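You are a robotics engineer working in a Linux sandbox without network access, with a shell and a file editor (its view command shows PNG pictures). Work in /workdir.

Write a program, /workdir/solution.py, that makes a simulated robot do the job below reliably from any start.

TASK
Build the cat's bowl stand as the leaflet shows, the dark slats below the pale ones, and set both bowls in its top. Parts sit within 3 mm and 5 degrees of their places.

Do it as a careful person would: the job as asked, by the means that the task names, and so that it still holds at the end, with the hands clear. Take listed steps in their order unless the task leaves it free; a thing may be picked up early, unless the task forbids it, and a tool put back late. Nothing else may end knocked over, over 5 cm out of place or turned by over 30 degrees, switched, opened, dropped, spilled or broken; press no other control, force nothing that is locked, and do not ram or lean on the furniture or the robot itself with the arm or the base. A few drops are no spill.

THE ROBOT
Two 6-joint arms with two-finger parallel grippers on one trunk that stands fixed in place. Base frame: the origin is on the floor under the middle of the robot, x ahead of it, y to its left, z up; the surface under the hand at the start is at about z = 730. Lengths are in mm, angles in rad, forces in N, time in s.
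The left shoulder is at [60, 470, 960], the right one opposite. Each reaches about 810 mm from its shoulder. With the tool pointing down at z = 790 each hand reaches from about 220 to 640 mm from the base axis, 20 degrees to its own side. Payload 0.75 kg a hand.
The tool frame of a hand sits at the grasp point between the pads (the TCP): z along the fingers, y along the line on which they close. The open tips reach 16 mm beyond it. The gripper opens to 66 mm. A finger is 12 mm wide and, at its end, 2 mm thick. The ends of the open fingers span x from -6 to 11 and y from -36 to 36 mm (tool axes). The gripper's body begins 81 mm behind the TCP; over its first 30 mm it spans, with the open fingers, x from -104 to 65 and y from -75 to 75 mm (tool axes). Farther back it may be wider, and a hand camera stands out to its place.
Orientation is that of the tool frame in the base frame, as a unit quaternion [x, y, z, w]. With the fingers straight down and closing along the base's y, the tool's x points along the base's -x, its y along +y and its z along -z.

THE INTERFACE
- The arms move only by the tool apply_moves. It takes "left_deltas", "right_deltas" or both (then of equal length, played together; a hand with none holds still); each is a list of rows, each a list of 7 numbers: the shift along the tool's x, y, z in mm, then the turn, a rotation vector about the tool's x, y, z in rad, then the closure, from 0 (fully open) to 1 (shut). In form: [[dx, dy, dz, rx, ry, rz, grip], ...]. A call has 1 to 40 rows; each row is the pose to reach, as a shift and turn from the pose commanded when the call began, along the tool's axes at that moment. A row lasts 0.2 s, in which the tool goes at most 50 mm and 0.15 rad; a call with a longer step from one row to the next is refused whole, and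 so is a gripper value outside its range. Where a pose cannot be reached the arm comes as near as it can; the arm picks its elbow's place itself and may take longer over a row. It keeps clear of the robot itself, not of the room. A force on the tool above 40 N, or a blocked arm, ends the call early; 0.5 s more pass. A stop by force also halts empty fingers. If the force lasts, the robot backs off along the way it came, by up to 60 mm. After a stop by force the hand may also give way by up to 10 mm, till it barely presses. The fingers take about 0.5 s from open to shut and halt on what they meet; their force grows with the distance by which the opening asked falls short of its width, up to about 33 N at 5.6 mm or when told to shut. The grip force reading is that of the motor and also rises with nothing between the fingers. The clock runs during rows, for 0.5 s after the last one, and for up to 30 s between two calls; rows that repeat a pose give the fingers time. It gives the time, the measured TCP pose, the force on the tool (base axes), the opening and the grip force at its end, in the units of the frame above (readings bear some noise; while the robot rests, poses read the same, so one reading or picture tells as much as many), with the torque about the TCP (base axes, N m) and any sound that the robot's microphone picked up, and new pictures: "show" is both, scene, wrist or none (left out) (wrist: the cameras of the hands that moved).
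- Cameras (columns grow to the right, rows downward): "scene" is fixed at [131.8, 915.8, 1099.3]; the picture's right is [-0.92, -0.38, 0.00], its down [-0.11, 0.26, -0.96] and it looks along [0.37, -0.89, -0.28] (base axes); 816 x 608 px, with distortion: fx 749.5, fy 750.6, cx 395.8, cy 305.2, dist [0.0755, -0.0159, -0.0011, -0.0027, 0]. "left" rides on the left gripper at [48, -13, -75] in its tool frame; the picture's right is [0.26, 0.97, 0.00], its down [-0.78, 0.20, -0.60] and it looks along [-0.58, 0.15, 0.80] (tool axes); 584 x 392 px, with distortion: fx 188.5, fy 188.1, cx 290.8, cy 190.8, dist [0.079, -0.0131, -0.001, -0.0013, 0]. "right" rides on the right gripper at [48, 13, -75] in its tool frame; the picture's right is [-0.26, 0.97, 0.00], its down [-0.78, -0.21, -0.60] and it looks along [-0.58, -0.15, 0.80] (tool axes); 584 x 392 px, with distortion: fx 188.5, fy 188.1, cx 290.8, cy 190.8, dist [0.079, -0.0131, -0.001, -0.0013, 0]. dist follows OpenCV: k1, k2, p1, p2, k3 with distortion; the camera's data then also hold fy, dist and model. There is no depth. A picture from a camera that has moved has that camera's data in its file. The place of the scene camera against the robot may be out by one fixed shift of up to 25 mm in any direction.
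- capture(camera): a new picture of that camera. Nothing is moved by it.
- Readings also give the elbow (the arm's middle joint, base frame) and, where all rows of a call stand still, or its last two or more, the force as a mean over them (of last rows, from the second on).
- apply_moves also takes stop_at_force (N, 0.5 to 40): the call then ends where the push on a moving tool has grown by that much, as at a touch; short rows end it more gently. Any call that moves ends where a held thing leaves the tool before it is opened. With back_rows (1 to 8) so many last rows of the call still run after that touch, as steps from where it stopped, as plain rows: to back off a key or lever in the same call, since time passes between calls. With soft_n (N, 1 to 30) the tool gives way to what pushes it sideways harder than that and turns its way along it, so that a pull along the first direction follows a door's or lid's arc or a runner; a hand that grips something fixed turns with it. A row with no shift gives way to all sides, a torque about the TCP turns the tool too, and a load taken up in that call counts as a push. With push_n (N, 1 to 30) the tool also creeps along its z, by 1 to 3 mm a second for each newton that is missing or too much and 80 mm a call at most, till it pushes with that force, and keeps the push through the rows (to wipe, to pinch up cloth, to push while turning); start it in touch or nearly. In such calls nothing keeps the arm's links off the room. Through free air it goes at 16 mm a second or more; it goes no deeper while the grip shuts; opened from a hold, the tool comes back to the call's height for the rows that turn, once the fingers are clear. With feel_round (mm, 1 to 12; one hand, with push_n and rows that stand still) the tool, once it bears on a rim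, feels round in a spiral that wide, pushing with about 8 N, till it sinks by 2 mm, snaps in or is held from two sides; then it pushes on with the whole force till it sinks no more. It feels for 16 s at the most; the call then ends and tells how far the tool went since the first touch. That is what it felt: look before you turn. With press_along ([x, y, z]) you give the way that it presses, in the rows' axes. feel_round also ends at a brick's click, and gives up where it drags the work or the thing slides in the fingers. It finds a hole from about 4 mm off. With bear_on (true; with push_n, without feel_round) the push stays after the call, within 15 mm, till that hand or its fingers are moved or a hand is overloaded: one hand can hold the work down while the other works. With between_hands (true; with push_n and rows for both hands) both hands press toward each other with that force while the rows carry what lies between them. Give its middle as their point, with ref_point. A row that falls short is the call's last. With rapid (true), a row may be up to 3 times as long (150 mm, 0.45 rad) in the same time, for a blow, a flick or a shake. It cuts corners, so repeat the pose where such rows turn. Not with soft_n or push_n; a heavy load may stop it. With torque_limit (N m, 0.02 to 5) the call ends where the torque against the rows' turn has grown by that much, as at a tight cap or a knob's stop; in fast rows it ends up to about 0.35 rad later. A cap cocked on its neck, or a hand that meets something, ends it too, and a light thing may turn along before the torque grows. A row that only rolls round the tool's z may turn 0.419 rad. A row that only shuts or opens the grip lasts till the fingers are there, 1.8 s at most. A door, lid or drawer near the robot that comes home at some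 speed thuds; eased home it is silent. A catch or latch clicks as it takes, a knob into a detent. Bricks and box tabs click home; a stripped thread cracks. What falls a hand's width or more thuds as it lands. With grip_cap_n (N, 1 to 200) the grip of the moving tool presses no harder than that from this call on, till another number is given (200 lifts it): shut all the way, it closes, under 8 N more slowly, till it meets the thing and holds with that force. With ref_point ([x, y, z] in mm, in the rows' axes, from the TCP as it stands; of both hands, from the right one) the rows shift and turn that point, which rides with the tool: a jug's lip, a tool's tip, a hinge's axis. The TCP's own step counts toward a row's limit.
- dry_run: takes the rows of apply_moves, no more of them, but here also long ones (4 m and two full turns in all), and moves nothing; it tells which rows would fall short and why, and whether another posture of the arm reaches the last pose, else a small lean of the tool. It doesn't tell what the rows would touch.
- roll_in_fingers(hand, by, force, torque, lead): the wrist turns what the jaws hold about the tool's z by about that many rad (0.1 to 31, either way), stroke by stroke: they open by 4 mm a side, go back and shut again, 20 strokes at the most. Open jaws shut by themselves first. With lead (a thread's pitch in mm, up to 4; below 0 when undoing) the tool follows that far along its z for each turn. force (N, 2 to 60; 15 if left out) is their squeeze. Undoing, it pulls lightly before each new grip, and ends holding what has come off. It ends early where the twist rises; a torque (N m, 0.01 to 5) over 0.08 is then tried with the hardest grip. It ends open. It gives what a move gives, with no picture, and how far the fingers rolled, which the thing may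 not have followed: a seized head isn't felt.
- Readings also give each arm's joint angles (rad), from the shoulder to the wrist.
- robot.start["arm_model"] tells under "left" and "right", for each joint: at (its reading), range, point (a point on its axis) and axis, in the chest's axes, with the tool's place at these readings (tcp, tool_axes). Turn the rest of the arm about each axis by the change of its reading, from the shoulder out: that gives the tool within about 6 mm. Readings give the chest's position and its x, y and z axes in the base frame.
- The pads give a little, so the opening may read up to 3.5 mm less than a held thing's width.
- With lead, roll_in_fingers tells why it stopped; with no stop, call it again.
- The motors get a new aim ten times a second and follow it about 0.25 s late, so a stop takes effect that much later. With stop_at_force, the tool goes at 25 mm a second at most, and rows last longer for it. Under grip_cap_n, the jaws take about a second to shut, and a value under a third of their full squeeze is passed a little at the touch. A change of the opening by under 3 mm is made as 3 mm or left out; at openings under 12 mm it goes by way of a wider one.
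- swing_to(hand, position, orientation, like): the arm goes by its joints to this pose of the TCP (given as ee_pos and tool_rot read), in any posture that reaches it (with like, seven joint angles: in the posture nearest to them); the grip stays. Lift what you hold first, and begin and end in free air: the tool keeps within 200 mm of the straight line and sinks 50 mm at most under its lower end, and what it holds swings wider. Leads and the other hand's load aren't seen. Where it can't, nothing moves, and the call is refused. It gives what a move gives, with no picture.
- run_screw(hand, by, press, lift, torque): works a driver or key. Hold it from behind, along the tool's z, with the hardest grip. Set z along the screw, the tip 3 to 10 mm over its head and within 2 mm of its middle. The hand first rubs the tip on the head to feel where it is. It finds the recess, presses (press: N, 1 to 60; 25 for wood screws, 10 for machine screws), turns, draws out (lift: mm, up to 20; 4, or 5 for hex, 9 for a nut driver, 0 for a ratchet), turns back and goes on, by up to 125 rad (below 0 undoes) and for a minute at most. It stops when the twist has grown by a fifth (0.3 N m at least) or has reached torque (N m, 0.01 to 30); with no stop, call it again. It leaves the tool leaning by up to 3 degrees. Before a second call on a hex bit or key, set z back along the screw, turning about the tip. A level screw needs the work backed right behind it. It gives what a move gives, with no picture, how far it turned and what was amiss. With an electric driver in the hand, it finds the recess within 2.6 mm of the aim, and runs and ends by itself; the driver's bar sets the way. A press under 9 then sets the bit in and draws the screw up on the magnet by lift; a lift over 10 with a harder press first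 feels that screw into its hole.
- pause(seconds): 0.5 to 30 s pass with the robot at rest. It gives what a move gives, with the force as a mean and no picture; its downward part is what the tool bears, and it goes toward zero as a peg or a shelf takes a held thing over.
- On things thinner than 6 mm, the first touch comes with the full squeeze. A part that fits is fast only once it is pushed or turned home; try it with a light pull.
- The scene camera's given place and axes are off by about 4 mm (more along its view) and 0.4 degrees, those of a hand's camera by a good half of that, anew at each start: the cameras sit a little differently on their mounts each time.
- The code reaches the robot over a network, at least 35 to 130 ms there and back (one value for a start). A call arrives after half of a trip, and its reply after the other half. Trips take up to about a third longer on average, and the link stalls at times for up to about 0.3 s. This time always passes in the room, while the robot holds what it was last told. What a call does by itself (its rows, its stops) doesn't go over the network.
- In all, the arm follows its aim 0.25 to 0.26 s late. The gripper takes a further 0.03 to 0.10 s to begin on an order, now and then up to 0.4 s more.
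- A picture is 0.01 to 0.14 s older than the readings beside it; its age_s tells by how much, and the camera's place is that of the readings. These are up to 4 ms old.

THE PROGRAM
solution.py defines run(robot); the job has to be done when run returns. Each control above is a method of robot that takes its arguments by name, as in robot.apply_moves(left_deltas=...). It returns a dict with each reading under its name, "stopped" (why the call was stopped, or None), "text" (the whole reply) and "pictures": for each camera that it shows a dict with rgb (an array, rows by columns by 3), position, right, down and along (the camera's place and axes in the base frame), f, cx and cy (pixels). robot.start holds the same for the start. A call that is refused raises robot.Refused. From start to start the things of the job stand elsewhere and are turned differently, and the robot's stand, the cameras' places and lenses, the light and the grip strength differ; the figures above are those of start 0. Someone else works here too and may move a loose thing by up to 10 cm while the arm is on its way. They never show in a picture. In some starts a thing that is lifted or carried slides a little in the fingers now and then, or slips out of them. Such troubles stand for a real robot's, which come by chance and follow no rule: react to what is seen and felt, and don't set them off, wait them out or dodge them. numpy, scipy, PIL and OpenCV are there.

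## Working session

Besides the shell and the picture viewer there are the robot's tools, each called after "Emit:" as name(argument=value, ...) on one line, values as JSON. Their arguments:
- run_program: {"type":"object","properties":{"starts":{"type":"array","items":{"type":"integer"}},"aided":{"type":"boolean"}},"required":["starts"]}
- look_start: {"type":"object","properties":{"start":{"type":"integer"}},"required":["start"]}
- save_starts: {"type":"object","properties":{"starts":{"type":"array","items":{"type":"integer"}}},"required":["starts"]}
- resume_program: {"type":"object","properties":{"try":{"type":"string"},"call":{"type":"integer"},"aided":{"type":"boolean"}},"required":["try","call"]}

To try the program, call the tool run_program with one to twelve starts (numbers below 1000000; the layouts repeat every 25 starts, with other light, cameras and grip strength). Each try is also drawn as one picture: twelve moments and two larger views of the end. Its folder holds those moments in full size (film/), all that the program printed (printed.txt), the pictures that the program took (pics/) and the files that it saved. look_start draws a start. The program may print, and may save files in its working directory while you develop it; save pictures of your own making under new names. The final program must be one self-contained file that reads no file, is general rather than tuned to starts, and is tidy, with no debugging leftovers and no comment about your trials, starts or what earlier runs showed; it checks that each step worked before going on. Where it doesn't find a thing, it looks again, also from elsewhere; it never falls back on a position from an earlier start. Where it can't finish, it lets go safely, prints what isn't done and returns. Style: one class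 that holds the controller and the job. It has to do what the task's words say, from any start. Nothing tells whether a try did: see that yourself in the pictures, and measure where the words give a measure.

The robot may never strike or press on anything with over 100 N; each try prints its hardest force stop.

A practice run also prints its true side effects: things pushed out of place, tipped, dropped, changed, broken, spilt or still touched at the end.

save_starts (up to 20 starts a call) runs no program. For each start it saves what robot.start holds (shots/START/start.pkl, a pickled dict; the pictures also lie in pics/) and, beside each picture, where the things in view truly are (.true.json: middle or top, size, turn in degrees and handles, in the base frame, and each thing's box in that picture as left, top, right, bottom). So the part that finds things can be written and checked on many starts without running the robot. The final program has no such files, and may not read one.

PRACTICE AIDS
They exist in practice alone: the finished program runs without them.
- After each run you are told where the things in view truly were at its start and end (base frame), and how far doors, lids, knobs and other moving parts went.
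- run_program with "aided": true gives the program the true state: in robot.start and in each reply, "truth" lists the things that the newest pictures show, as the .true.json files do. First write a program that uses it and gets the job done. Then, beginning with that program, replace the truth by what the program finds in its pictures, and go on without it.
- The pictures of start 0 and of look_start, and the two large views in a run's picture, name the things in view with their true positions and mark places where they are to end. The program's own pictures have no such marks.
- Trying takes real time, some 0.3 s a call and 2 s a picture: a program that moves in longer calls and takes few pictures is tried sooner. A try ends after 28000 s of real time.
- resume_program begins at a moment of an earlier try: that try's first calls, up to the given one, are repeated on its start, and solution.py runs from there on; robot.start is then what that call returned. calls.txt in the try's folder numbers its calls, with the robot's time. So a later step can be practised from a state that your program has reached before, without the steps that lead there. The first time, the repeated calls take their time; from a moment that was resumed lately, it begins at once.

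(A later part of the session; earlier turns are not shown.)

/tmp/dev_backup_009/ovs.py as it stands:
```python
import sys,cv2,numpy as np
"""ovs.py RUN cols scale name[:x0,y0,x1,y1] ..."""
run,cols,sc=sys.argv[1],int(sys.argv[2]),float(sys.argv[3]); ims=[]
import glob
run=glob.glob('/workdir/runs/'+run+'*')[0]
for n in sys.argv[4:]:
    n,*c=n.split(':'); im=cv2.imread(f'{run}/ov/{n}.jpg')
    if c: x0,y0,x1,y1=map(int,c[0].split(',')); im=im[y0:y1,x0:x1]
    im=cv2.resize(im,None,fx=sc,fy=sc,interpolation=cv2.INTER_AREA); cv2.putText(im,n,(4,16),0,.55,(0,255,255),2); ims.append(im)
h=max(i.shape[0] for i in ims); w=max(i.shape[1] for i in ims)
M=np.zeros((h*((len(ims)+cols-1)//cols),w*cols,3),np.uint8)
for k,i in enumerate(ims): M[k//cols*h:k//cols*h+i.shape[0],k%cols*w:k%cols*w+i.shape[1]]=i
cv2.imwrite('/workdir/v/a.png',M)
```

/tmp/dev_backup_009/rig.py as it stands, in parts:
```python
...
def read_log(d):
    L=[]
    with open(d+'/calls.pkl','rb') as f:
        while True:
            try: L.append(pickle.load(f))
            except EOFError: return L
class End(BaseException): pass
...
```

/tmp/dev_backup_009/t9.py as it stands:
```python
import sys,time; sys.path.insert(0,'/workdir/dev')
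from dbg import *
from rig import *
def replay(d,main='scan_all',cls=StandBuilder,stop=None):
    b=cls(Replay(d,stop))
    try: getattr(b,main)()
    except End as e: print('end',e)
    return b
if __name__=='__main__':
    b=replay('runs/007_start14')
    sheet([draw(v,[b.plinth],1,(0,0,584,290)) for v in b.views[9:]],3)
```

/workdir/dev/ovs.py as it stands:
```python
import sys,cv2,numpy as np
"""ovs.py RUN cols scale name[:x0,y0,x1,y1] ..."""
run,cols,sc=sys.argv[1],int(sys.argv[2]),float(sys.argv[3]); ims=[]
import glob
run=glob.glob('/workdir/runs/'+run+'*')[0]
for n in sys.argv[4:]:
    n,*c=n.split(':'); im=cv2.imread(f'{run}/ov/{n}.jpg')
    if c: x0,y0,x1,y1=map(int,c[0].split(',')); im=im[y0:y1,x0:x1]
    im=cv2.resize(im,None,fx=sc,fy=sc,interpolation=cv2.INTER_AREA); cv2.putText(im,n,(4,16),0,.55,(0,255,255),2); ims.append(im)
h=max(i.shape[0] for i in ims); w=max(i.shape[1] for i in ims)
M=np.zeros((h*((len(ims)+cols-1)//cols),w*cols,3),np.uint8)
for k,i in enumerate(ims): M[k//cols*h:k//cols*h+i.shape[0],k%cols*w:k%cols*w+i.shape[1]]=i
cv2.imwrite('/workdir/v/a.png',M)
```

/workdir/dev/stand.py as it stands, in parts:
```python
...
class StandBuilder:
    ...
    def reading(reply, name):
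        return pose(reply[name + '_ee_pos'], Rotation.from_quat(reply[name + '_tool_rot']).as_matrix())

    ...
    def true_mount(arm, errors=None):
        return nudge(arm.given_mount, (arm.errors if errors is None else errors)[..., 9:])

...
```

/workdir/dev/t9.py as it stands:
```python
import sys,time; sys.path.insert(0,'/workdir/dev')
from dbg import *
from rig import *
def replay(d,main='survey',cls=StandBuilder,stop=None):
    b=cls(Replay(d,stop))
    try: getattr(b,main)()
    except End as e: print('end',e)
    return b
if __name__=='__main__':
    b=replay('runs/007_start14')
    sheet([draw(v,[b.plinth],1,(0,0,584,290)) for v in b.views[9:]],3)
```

View /workdir/v/a.png

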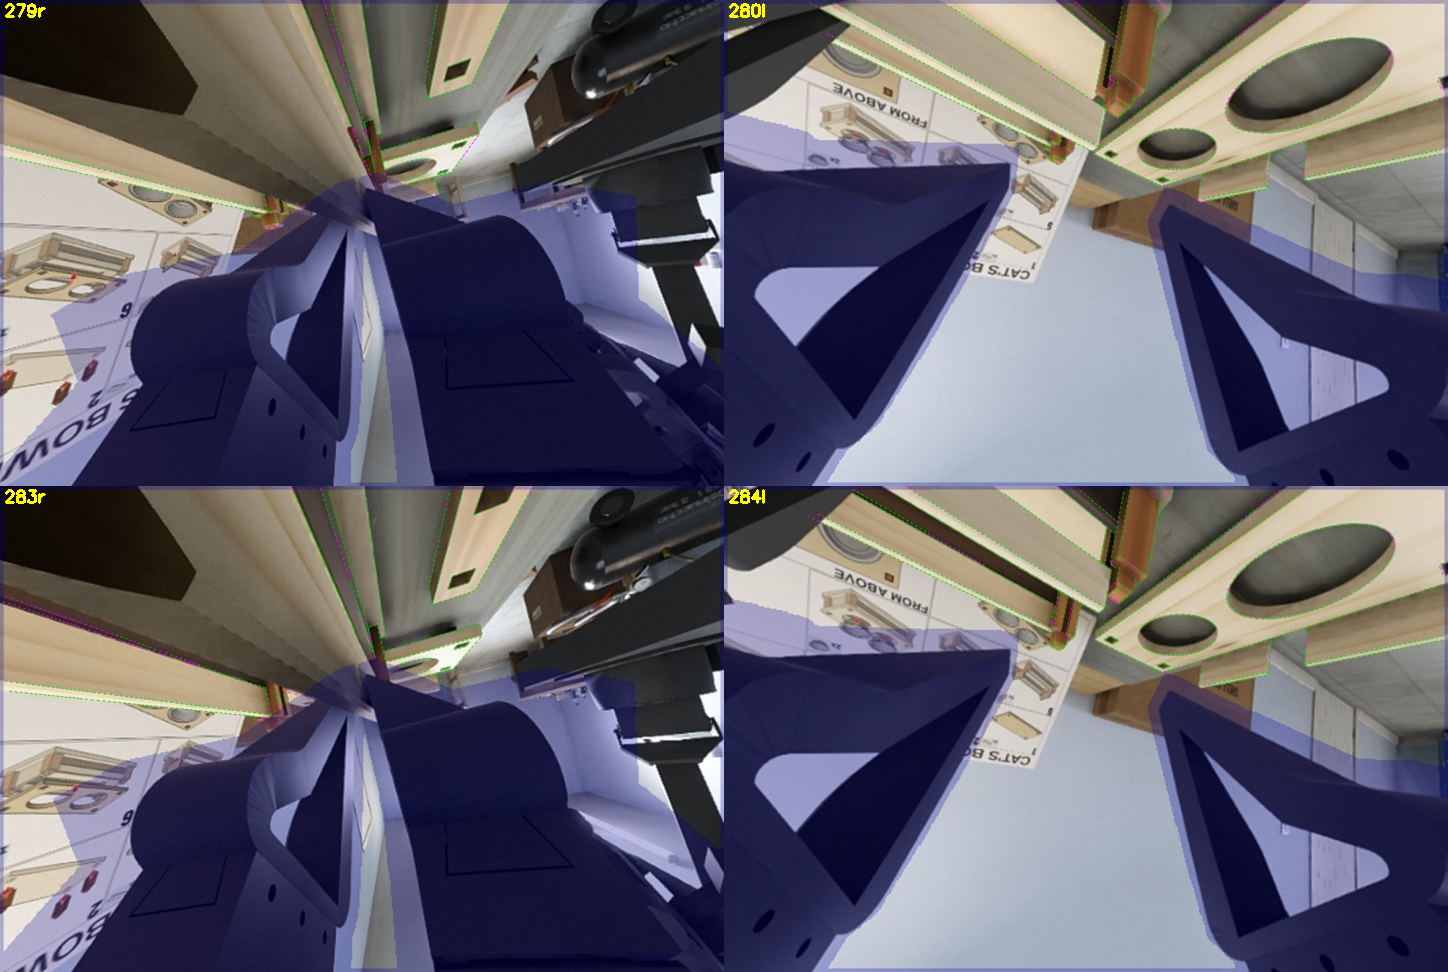

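```bash
cd /workdir/dev && python ovs.py 012_start26 2 0.62 594r:0,0,1168,520 599r:0,0,1168,520 601r:0,0,1168,520 650r:0,0,1168,520 && echo ok; sed -n '/^def edge_points/,/^def sweep/p' vis.py | head -330
```

```text
ok
def edge_points(view, body, blockers=(), spacing=5.0):
    """Points on the body's visible edges, with the way across the edge in the picture."""
    camera = view.pose @ view.mount
    local = inverse(camera) @ body.pose
    eye = inverse(local)[:3, 3]
    edges = body.shape.edges
    facing = np.einsum('nij,nj->ni', edges[:, 2:], unit(eye - edges[:, 0])) > 0
    dull = facing.all(1) & ((edges[:, 2:] @ body.pose[2, :3]).max(1) < 0.6) & (body.shape.bevel > 0)
    rows = np.flatnonzero(facing.any(1) & ~dull)
    ends = project(view, carry(local, edges[rows, :2].reshape(-1, 3))).reshape(-1, 2, 2)
    length = np.where(ends.min((1, 2)) > -900, np.linalg.norm(ends[:, 1] - ends[:, 0], axis=1), 0)
    count = np.where(length > 2.5, np.maximum(np.round(length / spacing), 1), 0).astype(int)
    piece = np.repeat(np.arange(len(rows)), count)
    share = (np.arange(len(piece)) - np.repeat(np.cumsum(count) - count, count) + 0.5) / count[piece]
    row = rows[piece]
    along = edges[row, 1] - edges[row, 0]
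    points = edges[row, 0] + share[:, None] * along
    at = project(view, carry(local, points))
    keep = sample(view.free, at) > 0.99
    keep[keep] = ~blocked(camera[:3, 3], carry(body.pose, points[keep]),
                          [body] + [b for b in blockers if b is not body] + view.robot)
    row, points, at, along, piece = row[keep], points[keep], at[keep], unit(along[keep]), piece[keep]
    if body.shape.bevel:
        # Of a bevel one sees the border that stands out farther or, within the outline, the lower one.
        first, second = edges[row, 2], edges[row, 3]
        side = np.cross(along, points - eye)
        share = np.abs(np.sum(first * side, 1)) > np.abs(np.sum(second * side, 1))
        share = np.where(facing[row].all(1), (second - first) @ body.pose[2, :3] > 0, share)[:, None] * 1.0
        points = points - body.shape.bevel * (share * second + (1 - share) * first)
        at = project(view, carry(local, points))
    tangent = unit(project(view, carry(local, points + 0.05 * along)) - at)
    across = tangent[:, ::-1] * (1, -1)
    # The way across points out of the face that is seen; of two, out of the upper one.
    up = edges[row, 2:] @ body.pose[2, :3]
    which = np.argmax(facing[row] * (2 + up), 1)
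    face, other = edges[row, 2 + which], edges[row, 3 - which]
    outward = other - face * np.sum(other * face, 1, keepdims=True)
    across *= np.where(np.sum((project(view, carry(local, points + 0.05 * outward)) - at) * across, 1) < 0, -1, 1)[:, None]
    return Record(points=points, at=at, across=across, rim=~facing[row].all(1), row=row,
                  lit=up[np.arange(len(row)), which] > 0.8, size=(length / np.maximum(count, 1))[piece])


def warmth(rgb):
    """Near 0.5 on the legs' orange wood, 0.2 on pale wood and 0 on grey."""
    return (rgb[..., 0] - 0.5 * (rgb[..., 1] + rgb[..., 2])) / (rgb[..., 0] + 25.0)


def find_steps(view, body, found, reach):
    """Add to each edge point the colour steps across it: how far off, and how strong."""
    offsets = np.arange(-reach - 2, reach + 2.1, 0.5)
    tangent = found.across[:, ::-1] * (1, -1) * np.minimum(found.size / 4, 1.4)[:, None]
    line = found.at[:, None] + offsets[:, None] * found.across[:, None]
    profile = sample(view.rgb, line[:, :, None] + np.array([-1, 0, 1])[:, None] * tangent[:, None, None]).mean(2)
    free = sample(view.free, line) > 0.99
    slope = np.zeros_like(profile)
    slope[:, 2:-2] = (profile[:, 4:] + profile[:, 3:-1] - profile[:, 1:-3] - profile[:, :-4]) / 3
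    size = np.linalg.norm(slope, axis=2)
    before, here, after = size[:, 3:-5], size[:, 4:-4], size[:, 5:-3]
    inner, outer = profile[:, :-8], profile[:, 8:]
    strength = here / (0.12 * np.maximum(inner, outer).max(2) + 6)
    peak = (here > before) & (here >= after) & free[:, :-8] & free[:, 8:] & (strength > 0.3)
    if body.shape.kind == 'pale':
        peak &= ~found.lit[:, None] | (slope[:, 4:-4].sum(2) < 0)
    if body.shape.kind == 'orange':
        peak &= (warmth(inner) > 0.2) & (found.rim[:, None] | (warmth(outer) > 0.2))
    strength = np.where(peak, np.tanh(strength / 1.5), 0)
    offset = offsets[4:-4] + 0.25 * (before - after) / np.minimum(before - 2 * here + after, -1e-6)
    best = np.argsort(-strength / (1 + np.abs(offsets[4:-4]) / reach), 1)[:, :4]
    found.offset = np.where(np.take_along_axis(peak, best, 1), np.take_along_axis(offset, best, 1), 0)
    found.strength = np.take_along_axis(strength, best, 1)
    return found


def crowded(found):
    """Edge points with another, parallel edge too near to be told apart."""
    out = np.zeros(len(found.at), bool)
    i, j = cKDTree(found.at).query_pairs(4.5, output_type='ndarray').T
    apart = np.abs(np.sum((found.at[i] - found.at[j]) * found.across[i], 1))
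    near = (np.abs(np.sum(found.across[i] * found.across[j], 1)) > 0.9) & (apart < 2.0) & (apart > 0.4) & \
        (found.row[i] != found.row[j])
    out[i[near]] = out[j[near]] = True
    return out


def spread(shift, angle, place=np.eye(4)):
    """Covariance of a pose known to about shift (mm) and angle (degrees) along the axes of place."""
    axes = np.kron(np.eye(2), place[:3, :3])
    return axes @ np.diag(np.concatenate([np.broadcast_to(shift, 3), rad(np.broadcast_to(angle, 3))]) ** 2) @ axes.T


def leverage(lever):
    """The step of a pose that hangs by the lever from a point, for each step of that point."""
    slope = np.eye(6)
    slope[:3, 3:] = -skew(lever)
    return slope


def belief(items, doubt):
    """What is known of some views or bodies before a fit: they are where they now stand, within a covariance."""
    return Record(items=items, poses=np.array([item.pose for item in items]), doubt=doubt)


def fit(views, bodies, beliefs, blockers=(), ties=(), reaches=(6, 3, 2)):
    """Move the items of the beliefs until the bodies' edges lie on the pictures' edges.

    A tie (view, body, pose, covariance) draws a body to a pose in that view's frame. Leaves in each belief
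    the doubt that is left, and in each body its support: per view, the points tried and those that agree.
    """
    loose = [item for known in beliefs for item in known.items]
    slot = {id(item): slice(6 * k, 6 * k + 6) for k, item in enumerate(loose)}
    firmness = block_diag(np.zeros((0, 0)), *[np.linalg.inv(known.doubt) for known in beliefs])
    blockers = list(bodies) + [b for b in blockers if not among(b, bodies)]
    for reach in reaches:
        pairs = [(view, body, edge_points(view, body, blockers)) for view in views for body in bodies]
        pairs = [(view, body, find_steps(view, body, found, reach)) for view, body, found in pairs if len(found.at)]
        for view, body, found in pairs:
            found.weight = np.where(crowded(found), 0.2, 1.0) * np.minimum(found.size / 5, 1) * \
                np.where(found.rim | (body.shape.bevel == 0), 1.0, 0.4)
        for width in np.maximum(reach * np.array([0.6, 0.45, 0.3, 0.22, 0.22]), 0.5):
            normal = firmness.copy()
            pull = firmness @ np.ravel([gap(place, item.pose) for known in beliefs
                                        for place, item in zip(known.poses, known.items)])

            def add(parts, weight, error):
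                parts = [(slot[id(item)], slope) for item, slope in parts if id(item) in slot]
                for rows, slope in parts:
                    weighted = slope.T * weight if weight.ndim == 1 else slope.T @ weight
                    pull[rows] += weighted @ error
                    for columns, other in parts:
                        normal[rows, columns] += weighted @ other

            for view, body, held, doubt in ties:
                back = np.kron(np.eye(2), view.pose[:3, :3].T)
                lever = leverage(body.pose[:3, 3] - view.pose[:3, 3])
                add([(body, back), (view, -back @ lever)], np.linalg.inv(doubt), gap(held, inverse(view.pose) @ body.pose))
            for view, body, found in pairs:
                world = carry(body.pose, found.points)
                moved = np.sum((pixels(view, world + np.vstack([np.zeros(3), 0.01 * np.eye(3)])[:, None]) - found.at)
                               * found.across, -1)
                slope = np.clip((moved[1:] - moved[0]).T / 0.01, -20, 20)
                errors = found.offset - moved[0][:, None]
                belief = found.strength * np.exp(-0.5 * (errors / width) ** 2)
                total = belief.sum(1)
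                found.error = (belief * errors).sum(1) / np.maximum(total, 1e-9)
                found.agree = total / (total + 0.25)
                found.slopes = [(body, np.hstack([slope, np.cross(world - body.pose[:3, 3], slope)])),
                                (view, -np.hstack([slope, np.cross(world - view.pose[:3, 3], slope)]))]
                add(found.slopes, found.weight * found.agree / width ** 2, found.error)
            step = np.linalg.solve(normal, pull)
            for item in loose:
                item.pose = nudge(item.pose, step[slot[id(item)]])
    for body in bodies:
        body.support = np.zeros((len(views), 2))
    for view, body, found in pairs:
        body.support[[view is other for other in views]] = found.weight.sum(), found.weight @ np.minimum(found.agree / 0.65, 1)
    left = np.linalg.inv(normal)
    for known in beliefs:
        rows = slice(slot[id(known.items[0])].start, slot[id(known.items[-1])].stop)
        known.left = left[rows, rows]


# ---------------------------------------------------------------- searching

def edge_distances(view):
    """For 16 ways from bright to dark, each pixel's distance to the nearest such edge."""
    if not hasattr(view, 'distances'):
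        smooth = np.sqrt(cv2.GaussianBlur(view.rgb, (0, 0), 0.8) + 10) * 16
        dx, dy = (cv2.Sobel(smooth, cv2.CV_32F, *order) for order in ((1, 0), (0, 1)))
        edge = (cv2.Canny(dx.astype(np.int16), dy.astype(np.int16), 30, 55, L2gradient=True) > 0) & (view.free > 0)
        way = np.arctan2(-dy.sum(2), -dx.sum(2)) * 8 / np.pi
        view.distances = np.stack([
            np.minimum(4 * cv2.distanceTransform((~(edge & (np.abs((way - k + 8) % 16 - 8) < 1))).astype(np.uint8),
                                                 cv2.DIST_L2, 3), 255).astype(np.uint8) for k in range(16)])
    return view.distances


def match(view, local, points, outward, signed, width):
    """How near points lie to the picture's edges, for many poses (local: body in camera).

    outward is a step from each point along its edge, with the face on its left in the
    picture. Returns a closeness from 0 to 1 and whether the point is in the picture.
    """
    distances = edge_distances(view)
    local = local.astype(np.float32)
    at = project(view, carry(local, points.astype(np.float32)))
    way = project(view, carry(local, (points + outward).astype(np.float32))) - at
    bins = np.round(np.arctan2(-way[..., 0], way[..., 1]) * 8 / np.pi).astype(int) % 16
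    u = np.clip(at[..., 0] + 0.5, 0, view.free.shape[1] - 1).astype(int)
    v = np.clip(at[..., 1] + 0.5, 0, view.free.shape[0] - 1).astype(int)
    distance = np.minimum(distances[bins, v, u], np.where(signed, 255, distances[bins ^ 8, v, u]))
    seen = view.free[v, u] > 0
    return seen / (1 + (distance / np.float32(4 * width)) ** 2), seen


def template(view, body, blockers=(), most=160):
    """The body's visible edge points, as match takes them."""
    found = edge_points(view, body, blockers)
    rows = np.unique(np.linspace(0, len(found.at) - 1, min(most, len(found.at))).astype(int))
    points, ends = found.points[rows], body.shape.edges[found.row[rows]]
    along = 0.5 * unit(ends[:, 1] - ends[:, 0])
    way = pixels(view, carry(body.pose, points + along)) - found.at[rows]
    along *= np.sign(np.sum(way[:, ::-1] * (1, -1) * found.across[rows], 1))[:, None]
    return points, along, found.lit[rows] & (body.shape.kind == 'pale')


def anneal(score, covariance, widths, count=600):
    """The step with the best score(steps, width), by sampling ever nearer to the best ones."""
    random = np.random.default_rng(0)
    information = np.linalg.pinv(covariance)
    best = random.multivariate_normal(np.zeros(len(covariance)), covariance, count, method='eigh')
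    best[0] = 0
    for width in widths:
        scatter = np.cov(best.T) * 0.4 + covariance * 1e-4
        steps = np.vstack([best, best[random.integers(len(best), size=count)] +
                           random.multivariate_normal(np.zeros(len(covariance)), scatter, count, method='eigh')])
        scores = score(steps, width) - 0.5 * np.einsum('ni,ij,nj->n', steps, information, steps)
        best = steps[np.argsort(-scores)[:count // 15]]
    return best[0]


def aim(view, bodies, covariance, widths=(8, 6, 5, 4, 3, 2.5, 2, 1.5)):
    """Roughly find the pose of a view, near where it is believed to be, from known bodies."""
    parts = [(body, template(view, body, bodies, 120)) for body in bodies]
    points = np.vstack([carry(body.pose, part[0]) for body, part in parts])
    along = np.vstack([part[1] @ body.pose[:3, :3].T for body, part in parts])
    signed = np.concatenate([part[2] for _, part in parts])

    def score(steps, width):
        near, seen = match(view, inverse(nudge(view.pose, steps) @ view.mount), points, along, signed, width)
        return np.sum(near + 0.35 * ~seen, 1)

    if len(points):
        view.pose = nudge(view.pose, anneal(score, covariance, widths))


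def sweep(views, shape, height, area, yaws, count, cell=2.5, width=2.0, attitude=np.eye(4)):
```

View /workdir/v/a.png

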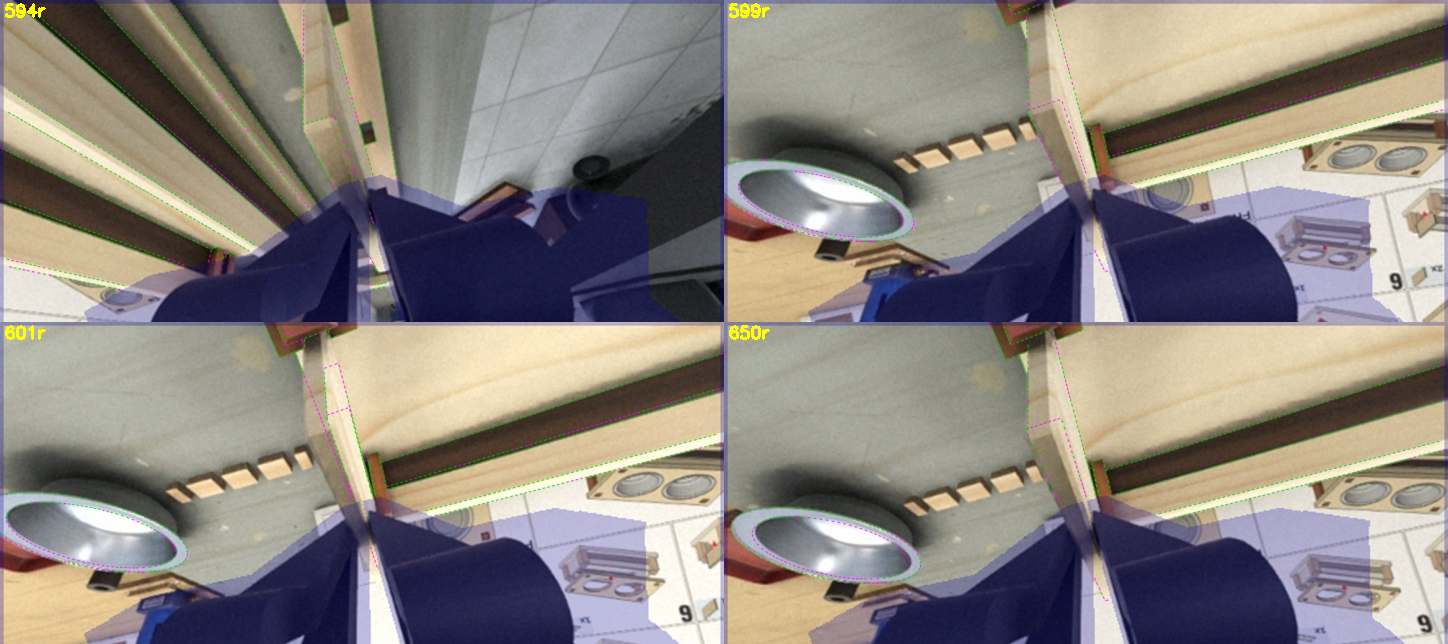

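```bash
cd /workdir/dev && sed -n '/^def sweep/,$p' vis.py | sed -n '/^def seek/,$p'
```

```text
def seek(views, body, covariance, blockers=(), widths=(5, 4, 3, 2.5, 2, 1.5), count=400):
    """Roughly move a body, within the covariance, to where the views show its edges."""
    parts = [(view, template(view, body, blockers, 90)) for view in views]

    def score(steps, width):
        poses, total = nudge(body.pose, steps), np.zeros(len(steps))
        for view, part in parts:
            if len(part[0]):
                near, seen = match(view, inverse(view.pose @ view.mount) @ poses, *part, width)
                total += np.sum(near + 0.35 * ~seen, 1)
        return total

    body.pose = nudge(body.pose, anneal(score, covariance, widths, count))


def best_views(views, body, count, blockers=()):
    """The views that show most of the body."""
    shown = np.array([len(edge_points(view, body, blockers).at) for view in views])
    return [views[k] for k in np.argsort(-shown)[:count] if shown[k] > 0.15 * shown.max()]


def face_colour(views, body, blockers=()):
    """The median colour of a slab's upper face."""
    local = np.stack(np.meshgrid(*[np.linspace(-0.6, 0.6, 5)] * 3), -1).reshape(-1, 3)
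    up = np.argmax(np.abs(body.pose[2, :3]))
    local[:, up] = np.sign(body.pose[2, up])
    points, colours = carry(body.pose, local * body.shape.bounds[1]), [np.zeros((1, 3))]
    for view in views:
        at = pixels(view, points)
        hidden = blocked((view.pose @ view.mount)[:3, 3], points, [b for b in blockers if b is not body] + view.robot)
        colours.append(sample(view.rgb, at)[(sample(view.free, at) > 0.99) & ~hidden])
    return np.median(np.vstack(colours), 0)


def orange(view):
    """Where the picture has the colour of the legs' wood."""
    if not hasattr(view, 'orange'):
        red, green, blue = np.log(cv2.GaussianBlur(view.rgb, (0, 0), 0.7) + 8).transpose(2, 0, 1)
        view.orange = (np.clip((red - green - 0.2) / 0.1, 0, 1) * np.clip((green - blue - 0.2) / 0.1, 0, 1)).astype(np.float32)
    return view.orange


def orange_rods(views, area, floor, count, blockers=(), cell=5.0):
    """Poses, with z along the rod, where the views agree on something orange of a leg's size."""
    low = np.array([area[0][0], area[1][0], floor + 1])
    size = (np.array([area[0][1], area[1][1], floor + 125]) - low) // cell
    grid = (np.stack(np.indices(size.astype(int)), -1) * cell + low).astype(np.float32)
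    votes, seen = np.zeros((2,) + grid.shape[:3], np.float32)
    sights = []
    for view in views:
        at = pixels(view, grid)
        free = sample(view.free, at) > 0.99
        sights.append((view, free, sample(orange(view), at) * free))
        votes += sights[-1][2]
    maybe = votes > 1.2
    for view, free, vote in sights:
        hidden = blocked((view.pose @ view.mount)[:3, 3], grid[maybe], list(blockers) + view.robot)
        seen[maybe] += np.where(hidden, vote[maybe], free[maybe])
    filled = np.clip((votes / (seen + 0.3) - 0.45) / 0.35, 0, 1) * maybe
    tilts = [(0, 0)] + [(tilt, heading) for tilt in (50, 64, 77, 90) for heading in range(0, 360 - 180 * (tilt == 90), 15)]
    turns = np.array([spin(EZ, rad(heading)) @ spin(EY, rad(tilt)) for tilt, heading in tilts])
    core = np.array([(*at, z) for z in np.linspace(-28, 28, 5) for at in circle(9, count=6)] + [(0, 0, -40), (0, 0, 40)] * 3)
    shell = np.array([(*at, z) for z in (-25, 0, 25) for at in circle(26, count=6)] + [(0, 0, -58), (0, 0, 58)] * 2)

    def share(centres, points):
        cells = np.round((centres[:, None, None] + carry(turns, points) - low) / cell).astype(int)
        inside = ((cells >= 0) & (cells < size)).all(-1)
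        return (filled[tuple(np.moveaxis(cells * inside[..., None], -1, 0))] * inside).mean(-1)

    def take_out(place):
        local = carry(inverse(place), grid)
        filled[(np.hypot(local[..., 0], local[..., 1]) < 24) & (np.abs(local[..., 2]) < 52)] = 0

    for body in blockers:
        if body.shape is LEG:
            take_out(body.pose)
    rods = []
    for _ in range(count):
        dense = uniform_filter(filled, 3)
        centres = grid[dense > max(0.75 * dense.max(), 0.25)]
        centres = centres[::len(centres) // 1200 + 1]
        if len(centres):
            score = share(centres, core) - 0.5 * share(centres, shell)
            i, k = np.unravel_index(np.argmax(score), score.shape)
            rods.append(shifted(turns[k], centres[i]))
            take_out(rods[-1])
    return rods


def agreement(body):
    """The share of the body's visible edges that the last fit found in the pictures."""
    tried, agreed = body.support.sum(0)
    return agreed / (tried + 3)


def merit(body):
    """How much the pictures spoke for the body's pose in the last fit."""
    tried, agreed = body.support.sum(0)
    return agreed - 0.5 * tried


# ---------------------------------------------------------------- the gripper
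# Sections of a finger: z, then its span in x and (outward from the pad) in y.

FINGER = np.array([(16, -3, 10, 0, 3), (-42, -19, 22, 5, 21), (-49, -21, 30, 6, 25), (-56, -23, 31, 7, 28),
                   (-61, -17, 23, 7, 27), (-81, -17, 23, 7, 27)], float)


def mask_fingers(view, opening, margin=2.0):
    """Mark the pixels that the hand's own fingers may cover as not free."""
    height, width = view.free.shape
    matrix = np.array([[view.f[0], 0, view.centre[0]], [0, view.f[1], view.centre[1]], [0, 0, 1]])
    grid = np.stack(np.meshgrid(np.arange(0, width + 8, 8.0), np.arange(0, height + 8, 8.0)), -1)
    rays = cv2.undistortPoints(grid.reshape(-1, 1, 2), matrix, view.dist).reshape(grid.shape).astype(np.float32)
    rays = sample(rays, np.stack(np.meshgrid(np.arange(width), np.arange(height)), -1) / 8)
    canvas = np.ones((1000, 1000), np.float32)
    for side in (-1, 1):
        for pair in zip(FINGER, FINGER[1:]):
            corners = np.array([(x, side * (opening / 2 + y), z + margin * (z > 0))
                                for z, x0, x1, y0, y1 in pair
                                for x in (x0 - margin, x1 + margin) for y in (y0 - margin, y1 + margin)])
            local = carry(inverse(view.mount), corners)
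            flat = local[:, :2] / np.maximum(local[:, 2:], 4) * 200 + 500
            cv2.fillConvexPoly(canvas, cv2.convexHull(np.round(flat).astype(np.int32)), 0)
    view.free *= sample(canvas, rays * 200 + 500) > 0.99


# Rail, the box on one side, the hand camera on the other, and the housing up to the wrist.
PALM = solid(((-28, 34), (-75, 75), (-111, -81)), ((-104, -28), (-28, 28), (-140, -81)),
             ((34, 65), (-27, 27), (-100, -66)), ((-32, 42), (-45, 45), (-225, -111)))
LINK = solid(((-45, 45), (-45, 45), (-30, 330)))
COLUMN = solid(((-90, 90), (-90, 90), (-300, 20)))


def hand_points(opening):
    """Points all over the hand, in the tool's frame."""
    points = [PALM.points]
    for z in np.concatenate([np.arange(16, -12, -4), np.arange(-12, -81, -7)]):
        x0, x1, y0, y1 = (np.interp(-z, -FINGER[:, 0], FINGER[:, k]) for k in range(1, 5))
        points += [[(x, side * (opening / 2 + y), z)] for side in (-1, 1)
                   for x in np.linspace(x0, x1, int((x1 - x0) / 9) + 2) for y in np.linspace(y0, y1, int((y1 - y0) / 9) + 2)]
    return np.vstack(points)


def finger_shape(opening):
    """Both fingers as stacks of boxes."""
    boxes = []
    cuts = np.array([16, 8, 0, -12, -26, -42, -81])
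    for high, low in zip(cuts, cuts[1:]):
        x0, x1, y0, y1 = (np.interp(-max(low + 2, -56), -FINGER[:, 0], FINGER[:, k]) for k in range(1, 5))
        boxes += [((x0, x1), sorted(side * (opening / 2 + np.array([y0 / 2, y1]))), (low, high)) for side in (-1, 1)]
    return solid(*boxes)


# ---------------------------------------------------------------- room to move
# A relief holds, for each square millimetre of the bench, the height of what stands there.

RELIEF_CORNER, RELIEF_SIZE = np.array([0, -800]), (1000, 1700)


def relief(things, ground, margin):
    """The things drawn over the ground's relief, all widened by the margin."""
    heights = np.zeros(RELIEF_SIZE, np.float32)
    hulls = [carry(item.pose, hull) for item in things for hull in item.shape.hulls]
    for hull in sorted(hulls, key=lambda hull: hull[:, 2].max()):
        outline = cv2.convexHull(np.round(16 * (hull[:, :2] - RELIEF_CORNER))[:, ::-1].astype(np.int32))
        cv2.fillConvexPoly(heights, outline, hull[:, 2].max(), cv2.LINE_8, 4)
    kernel = cv2.getStructuringElement(cv2.MORPH_ELLIPSE if margin < 6 else cv2.MORPH_RECT, (2 * margin + 1,) * 2)
    return cv2.dilate(np.maximum(heights, ground), kernel)


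def headroom(heights, poses, points):
    """For each pose, how far the lowest of its points stays above the relief."""
    world = carry(poses.astype(np.float32), points.astype(np.float32))
    i, j = (np.clip(world[..., k] - RELIEF_CORNER[k] + 0.5, 0, RELIEF_SIZE[k] - 1).astype(int) for k in (0, 1))
    return (world[..., 2] - heights[i, j]).min(-1)
```

```bash
cd /workdir
sed -n '/^#662 PICK/,/^#704/p' runs/012_start27/trace.txt | cut -c1-170 | head -24; grep -h "?" runs/012_start2[78]/trace.txt | cut -c1-200 | head -20
cd dev && cat > t24.py <<'E'
import sys
from t9 import *
np.set_printoptions(precision=2,suppress=True,linewidth=200)
class B(StandBuilder):
    def search_all(s,views): raise End()
for d in sys.argv[1:]:
    b=replay(d,'survey',B)
    for n,a in b.arms.items(): print(d[-7:],n,'given',a.given_mount[:3,3],'learnt',b.true_mount(a)[:3,3],'+-',np.sqrt(np.diag(a.doubt))[9:12],np.degrees(a.errors[12:]),'base',a.errors[6:9])
E
python t24.py ../runs/012_start2[678] ../runs/009_start7 2>&1 | grep -v ^end
```

```text
#662 PICK bowl [ 429. -324.  783.] right [  0. -47.  -8.] h74/l44 cost 4.5 open 22 for left bowl
#665   look rs 0.85 n=[107  11] [1.5 -0.8 -1.8|0.6 0.9 0.3]
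#667   low [-0.2 -0.9 -0.2|0.2 -0.0 -0.3] F1 
#668   down [0.2 -0.7 -0.1|0.2 0.1 0.1] F0 
#669   shut 7.3
#671   GUESS merit was -5.6 [4.4 8.8 7.1|-10.8 0.3 -3.6]
#671   watch r 0.90 n=[159] [-12.9 4.9 1.1|8.7 1.6 0.7]
#671 PUT rack [398. -13. 799.] h53/l51
#674   watch rs 0.78 n=[174  57] [3.5 0.8 -4.0|-2.6 2.3 -3.0] goal [-3.2 -1.6 25.9|-0.4 -0.9 4.3]
#675   low [2.3 1.8 5.6|0.9 0.2 -0.3] F7 h 11.6..13.2
#678   watch rs 0.77 n=[172  54] [0.3 -0.0 -1.5|0.0 -0.2 -1.7] goal [3.1 2.1 22.1|0.7 -1.6 0.7]
#679   low [2.9 0.5 6.2|1.0 -0.2 -0.6] F10 h 12.0..13.6
#682   watch rs 0.79 n=[172  53] [0.4 -1.0 -1.3|-0.7 0.9 -0.2] goal [2.7 0.1 19.5|0.7 0.3 0.9]
#683   low [2.7 0.5 5.8|0.8 0.1 -0.4] F13 h 11.8..13.1
#686   watch rs 0.81 n=[173  51] [0.3 -0.8 -0.7|-0.6 0.9 0.2] goal [3.5 0.3 19.6|0.5 0.5 1.0]
#687   low [1.7 0.5 5.2|0.9 0.0 -0.2] F14 h 11.2..12.4
#690   watch rs 0.82 n=[173  52] [0.9 0.1 -0.8|-0.6 0.7 -0.6] goal [-2.2 1.4 17.4|0.5 -0.4 1.6]
#691   low [3.4 1.6 5.1|0.9 0.1 -0.6] F15 h 11.0..12.4
#692 TROUBLE the rack does not go in
#693   shut 7.0
#693 PUT rack [398. -13. 799.] h44/l50
#696   watch rs 0.74 n=[171  53] [0.1 -0.8 0.3|-0.4 0.8 1.2] goal [-0.7 0.2 16.5|-0.4 0.9 0.7]
#697   low [1.8 -0.6 4.0|0.4 0.5 -0.3] F16 h 10.0..11.1
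#698   down [5.3 2.1 11.4|1.7 0.6 -1.0] F22 h 9.3..12.5
start26 left given [ 46.65 -12.39 -74.68] learnt [ 45.04 -10.13 -74.64] +- [0.67 0.66 0.99] [-0.03  0.18 -0.05] base [ 12.97 -22.91   6.68]
start26 right given [ 47.31  10.83 -75.14] learnt [ 50.22  10.28 -75.55] +- [0.66 0.58 0.97] [-0.02  0.27  0.04] base [ 18.69 -14.89   3.73]
start27 left given [ 48.24 -13.49 -74.59] learnt [ 49.37 -11.88 -74.69] +- [0.64 0.61 0.99] [-0.07 -0.02 -0.03] base [-16.71  -2.9    7.57]
start27 right given [ 49.5   13.79 -75.27] learnt [ 51.8   16.82 -75.44] +- [0.64 0.56 0.97] [-0.18  0.15 -0.03] base [-7.36 -5.51  4.02]
start28 left given [ 46.97 -12.14 -74.8 ] learnt [ 45.14 -12.57 -74.75] +- [0.65 0.65 0.99] [0.09 0.13 0.02] base [ 9.46 -1.61  4.29]
start28 right given [ 46.96  11.63 -75.35] learnt [ 49.77  12.05 -75.75] +- [0.64 0.63 0.94] [0.03 0.11 0.  ] base [15.67  0.52  4.72]
_start7 left given [ 47.22 -13.34 -74.87] learnt [ 45.57 -13.02 -74.82] +- [0.66 0.65 0.99] [-0.02  0.05 -0.  ] base [-14.88 -12.33   4.6 ]
_start7 right given [ 48.63  11.89 -75.16] learnt [ 48.53  12.25 -75.31] +- [0.66 0.62 0.97] [-0.06  0.3   0.  ] base [ -4.74 -13.77   4.84]
```

```bash
cd /workdir/dev && python - <<'E'
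from rig import *
L=read_log('../runs/012_start27')
r=L[698][2]; print(r['right_ee_pos'],r['right_tool_rot'],r['right_wrist_force'],r['right_moment'],r['right_joint angles'])
for i in range(698,706): print(i,L[i][0],L[i][1].get('camera'))
import glob,os
print(sorted(os.listdir('../runs/012_start27/film')))
E
ls ../runs/012_start27/ov | sed -n '/^69/p;/^70/p' | tr '\n' ' '; grep "^69[0-9]\|^ *69[0-9]" ../runs/012_start27/calls.txt | head -3; python ovs.py 012_start27 2 0.6 690s:500,300,1500,1000 689r
```

```text
[430.6, -40.7, 787.6] [-0.204, 0.838, 0.43, 0.267] [-6.7, -8.5, 22.1] [-0.15, 0.7, 0.22] [0.695, 0.757, 0.0, 1.812, 2.227, 0.625, -1.852]
698 apply_moves None
699 apply_moves None
700 apply_moves None
701 apply_moves None
702 apply_moves None
703 capture right
704 capture scene
705 apply_moves None
['00_0s.png', '01_283s.png', '02_444s.png', '03_619s.png', '04_683s.png', '05_763s.png', '06_818s.png', '07_864s.png', '08_896s.png', '09_922s.png', '10_951s.png', '11_982s.png']
690s.jpg 695r.jpg 696s.jpg 703r.jpg 704s.jpg 707l.jpg 708s.jpg 690 925.7 s capture
691 928.0 s apply_moves
692 929.0 s apply_moves
```

View /workdir/runs/012_start27/film/09_922s.png

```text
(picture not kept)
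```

```bash
cd /workdir/dev && python ovs.py 012_start27 2 0.9 696s:600,400,1400,900 695r:200,0,1000,500 && echo ok
```

```text
ok
```

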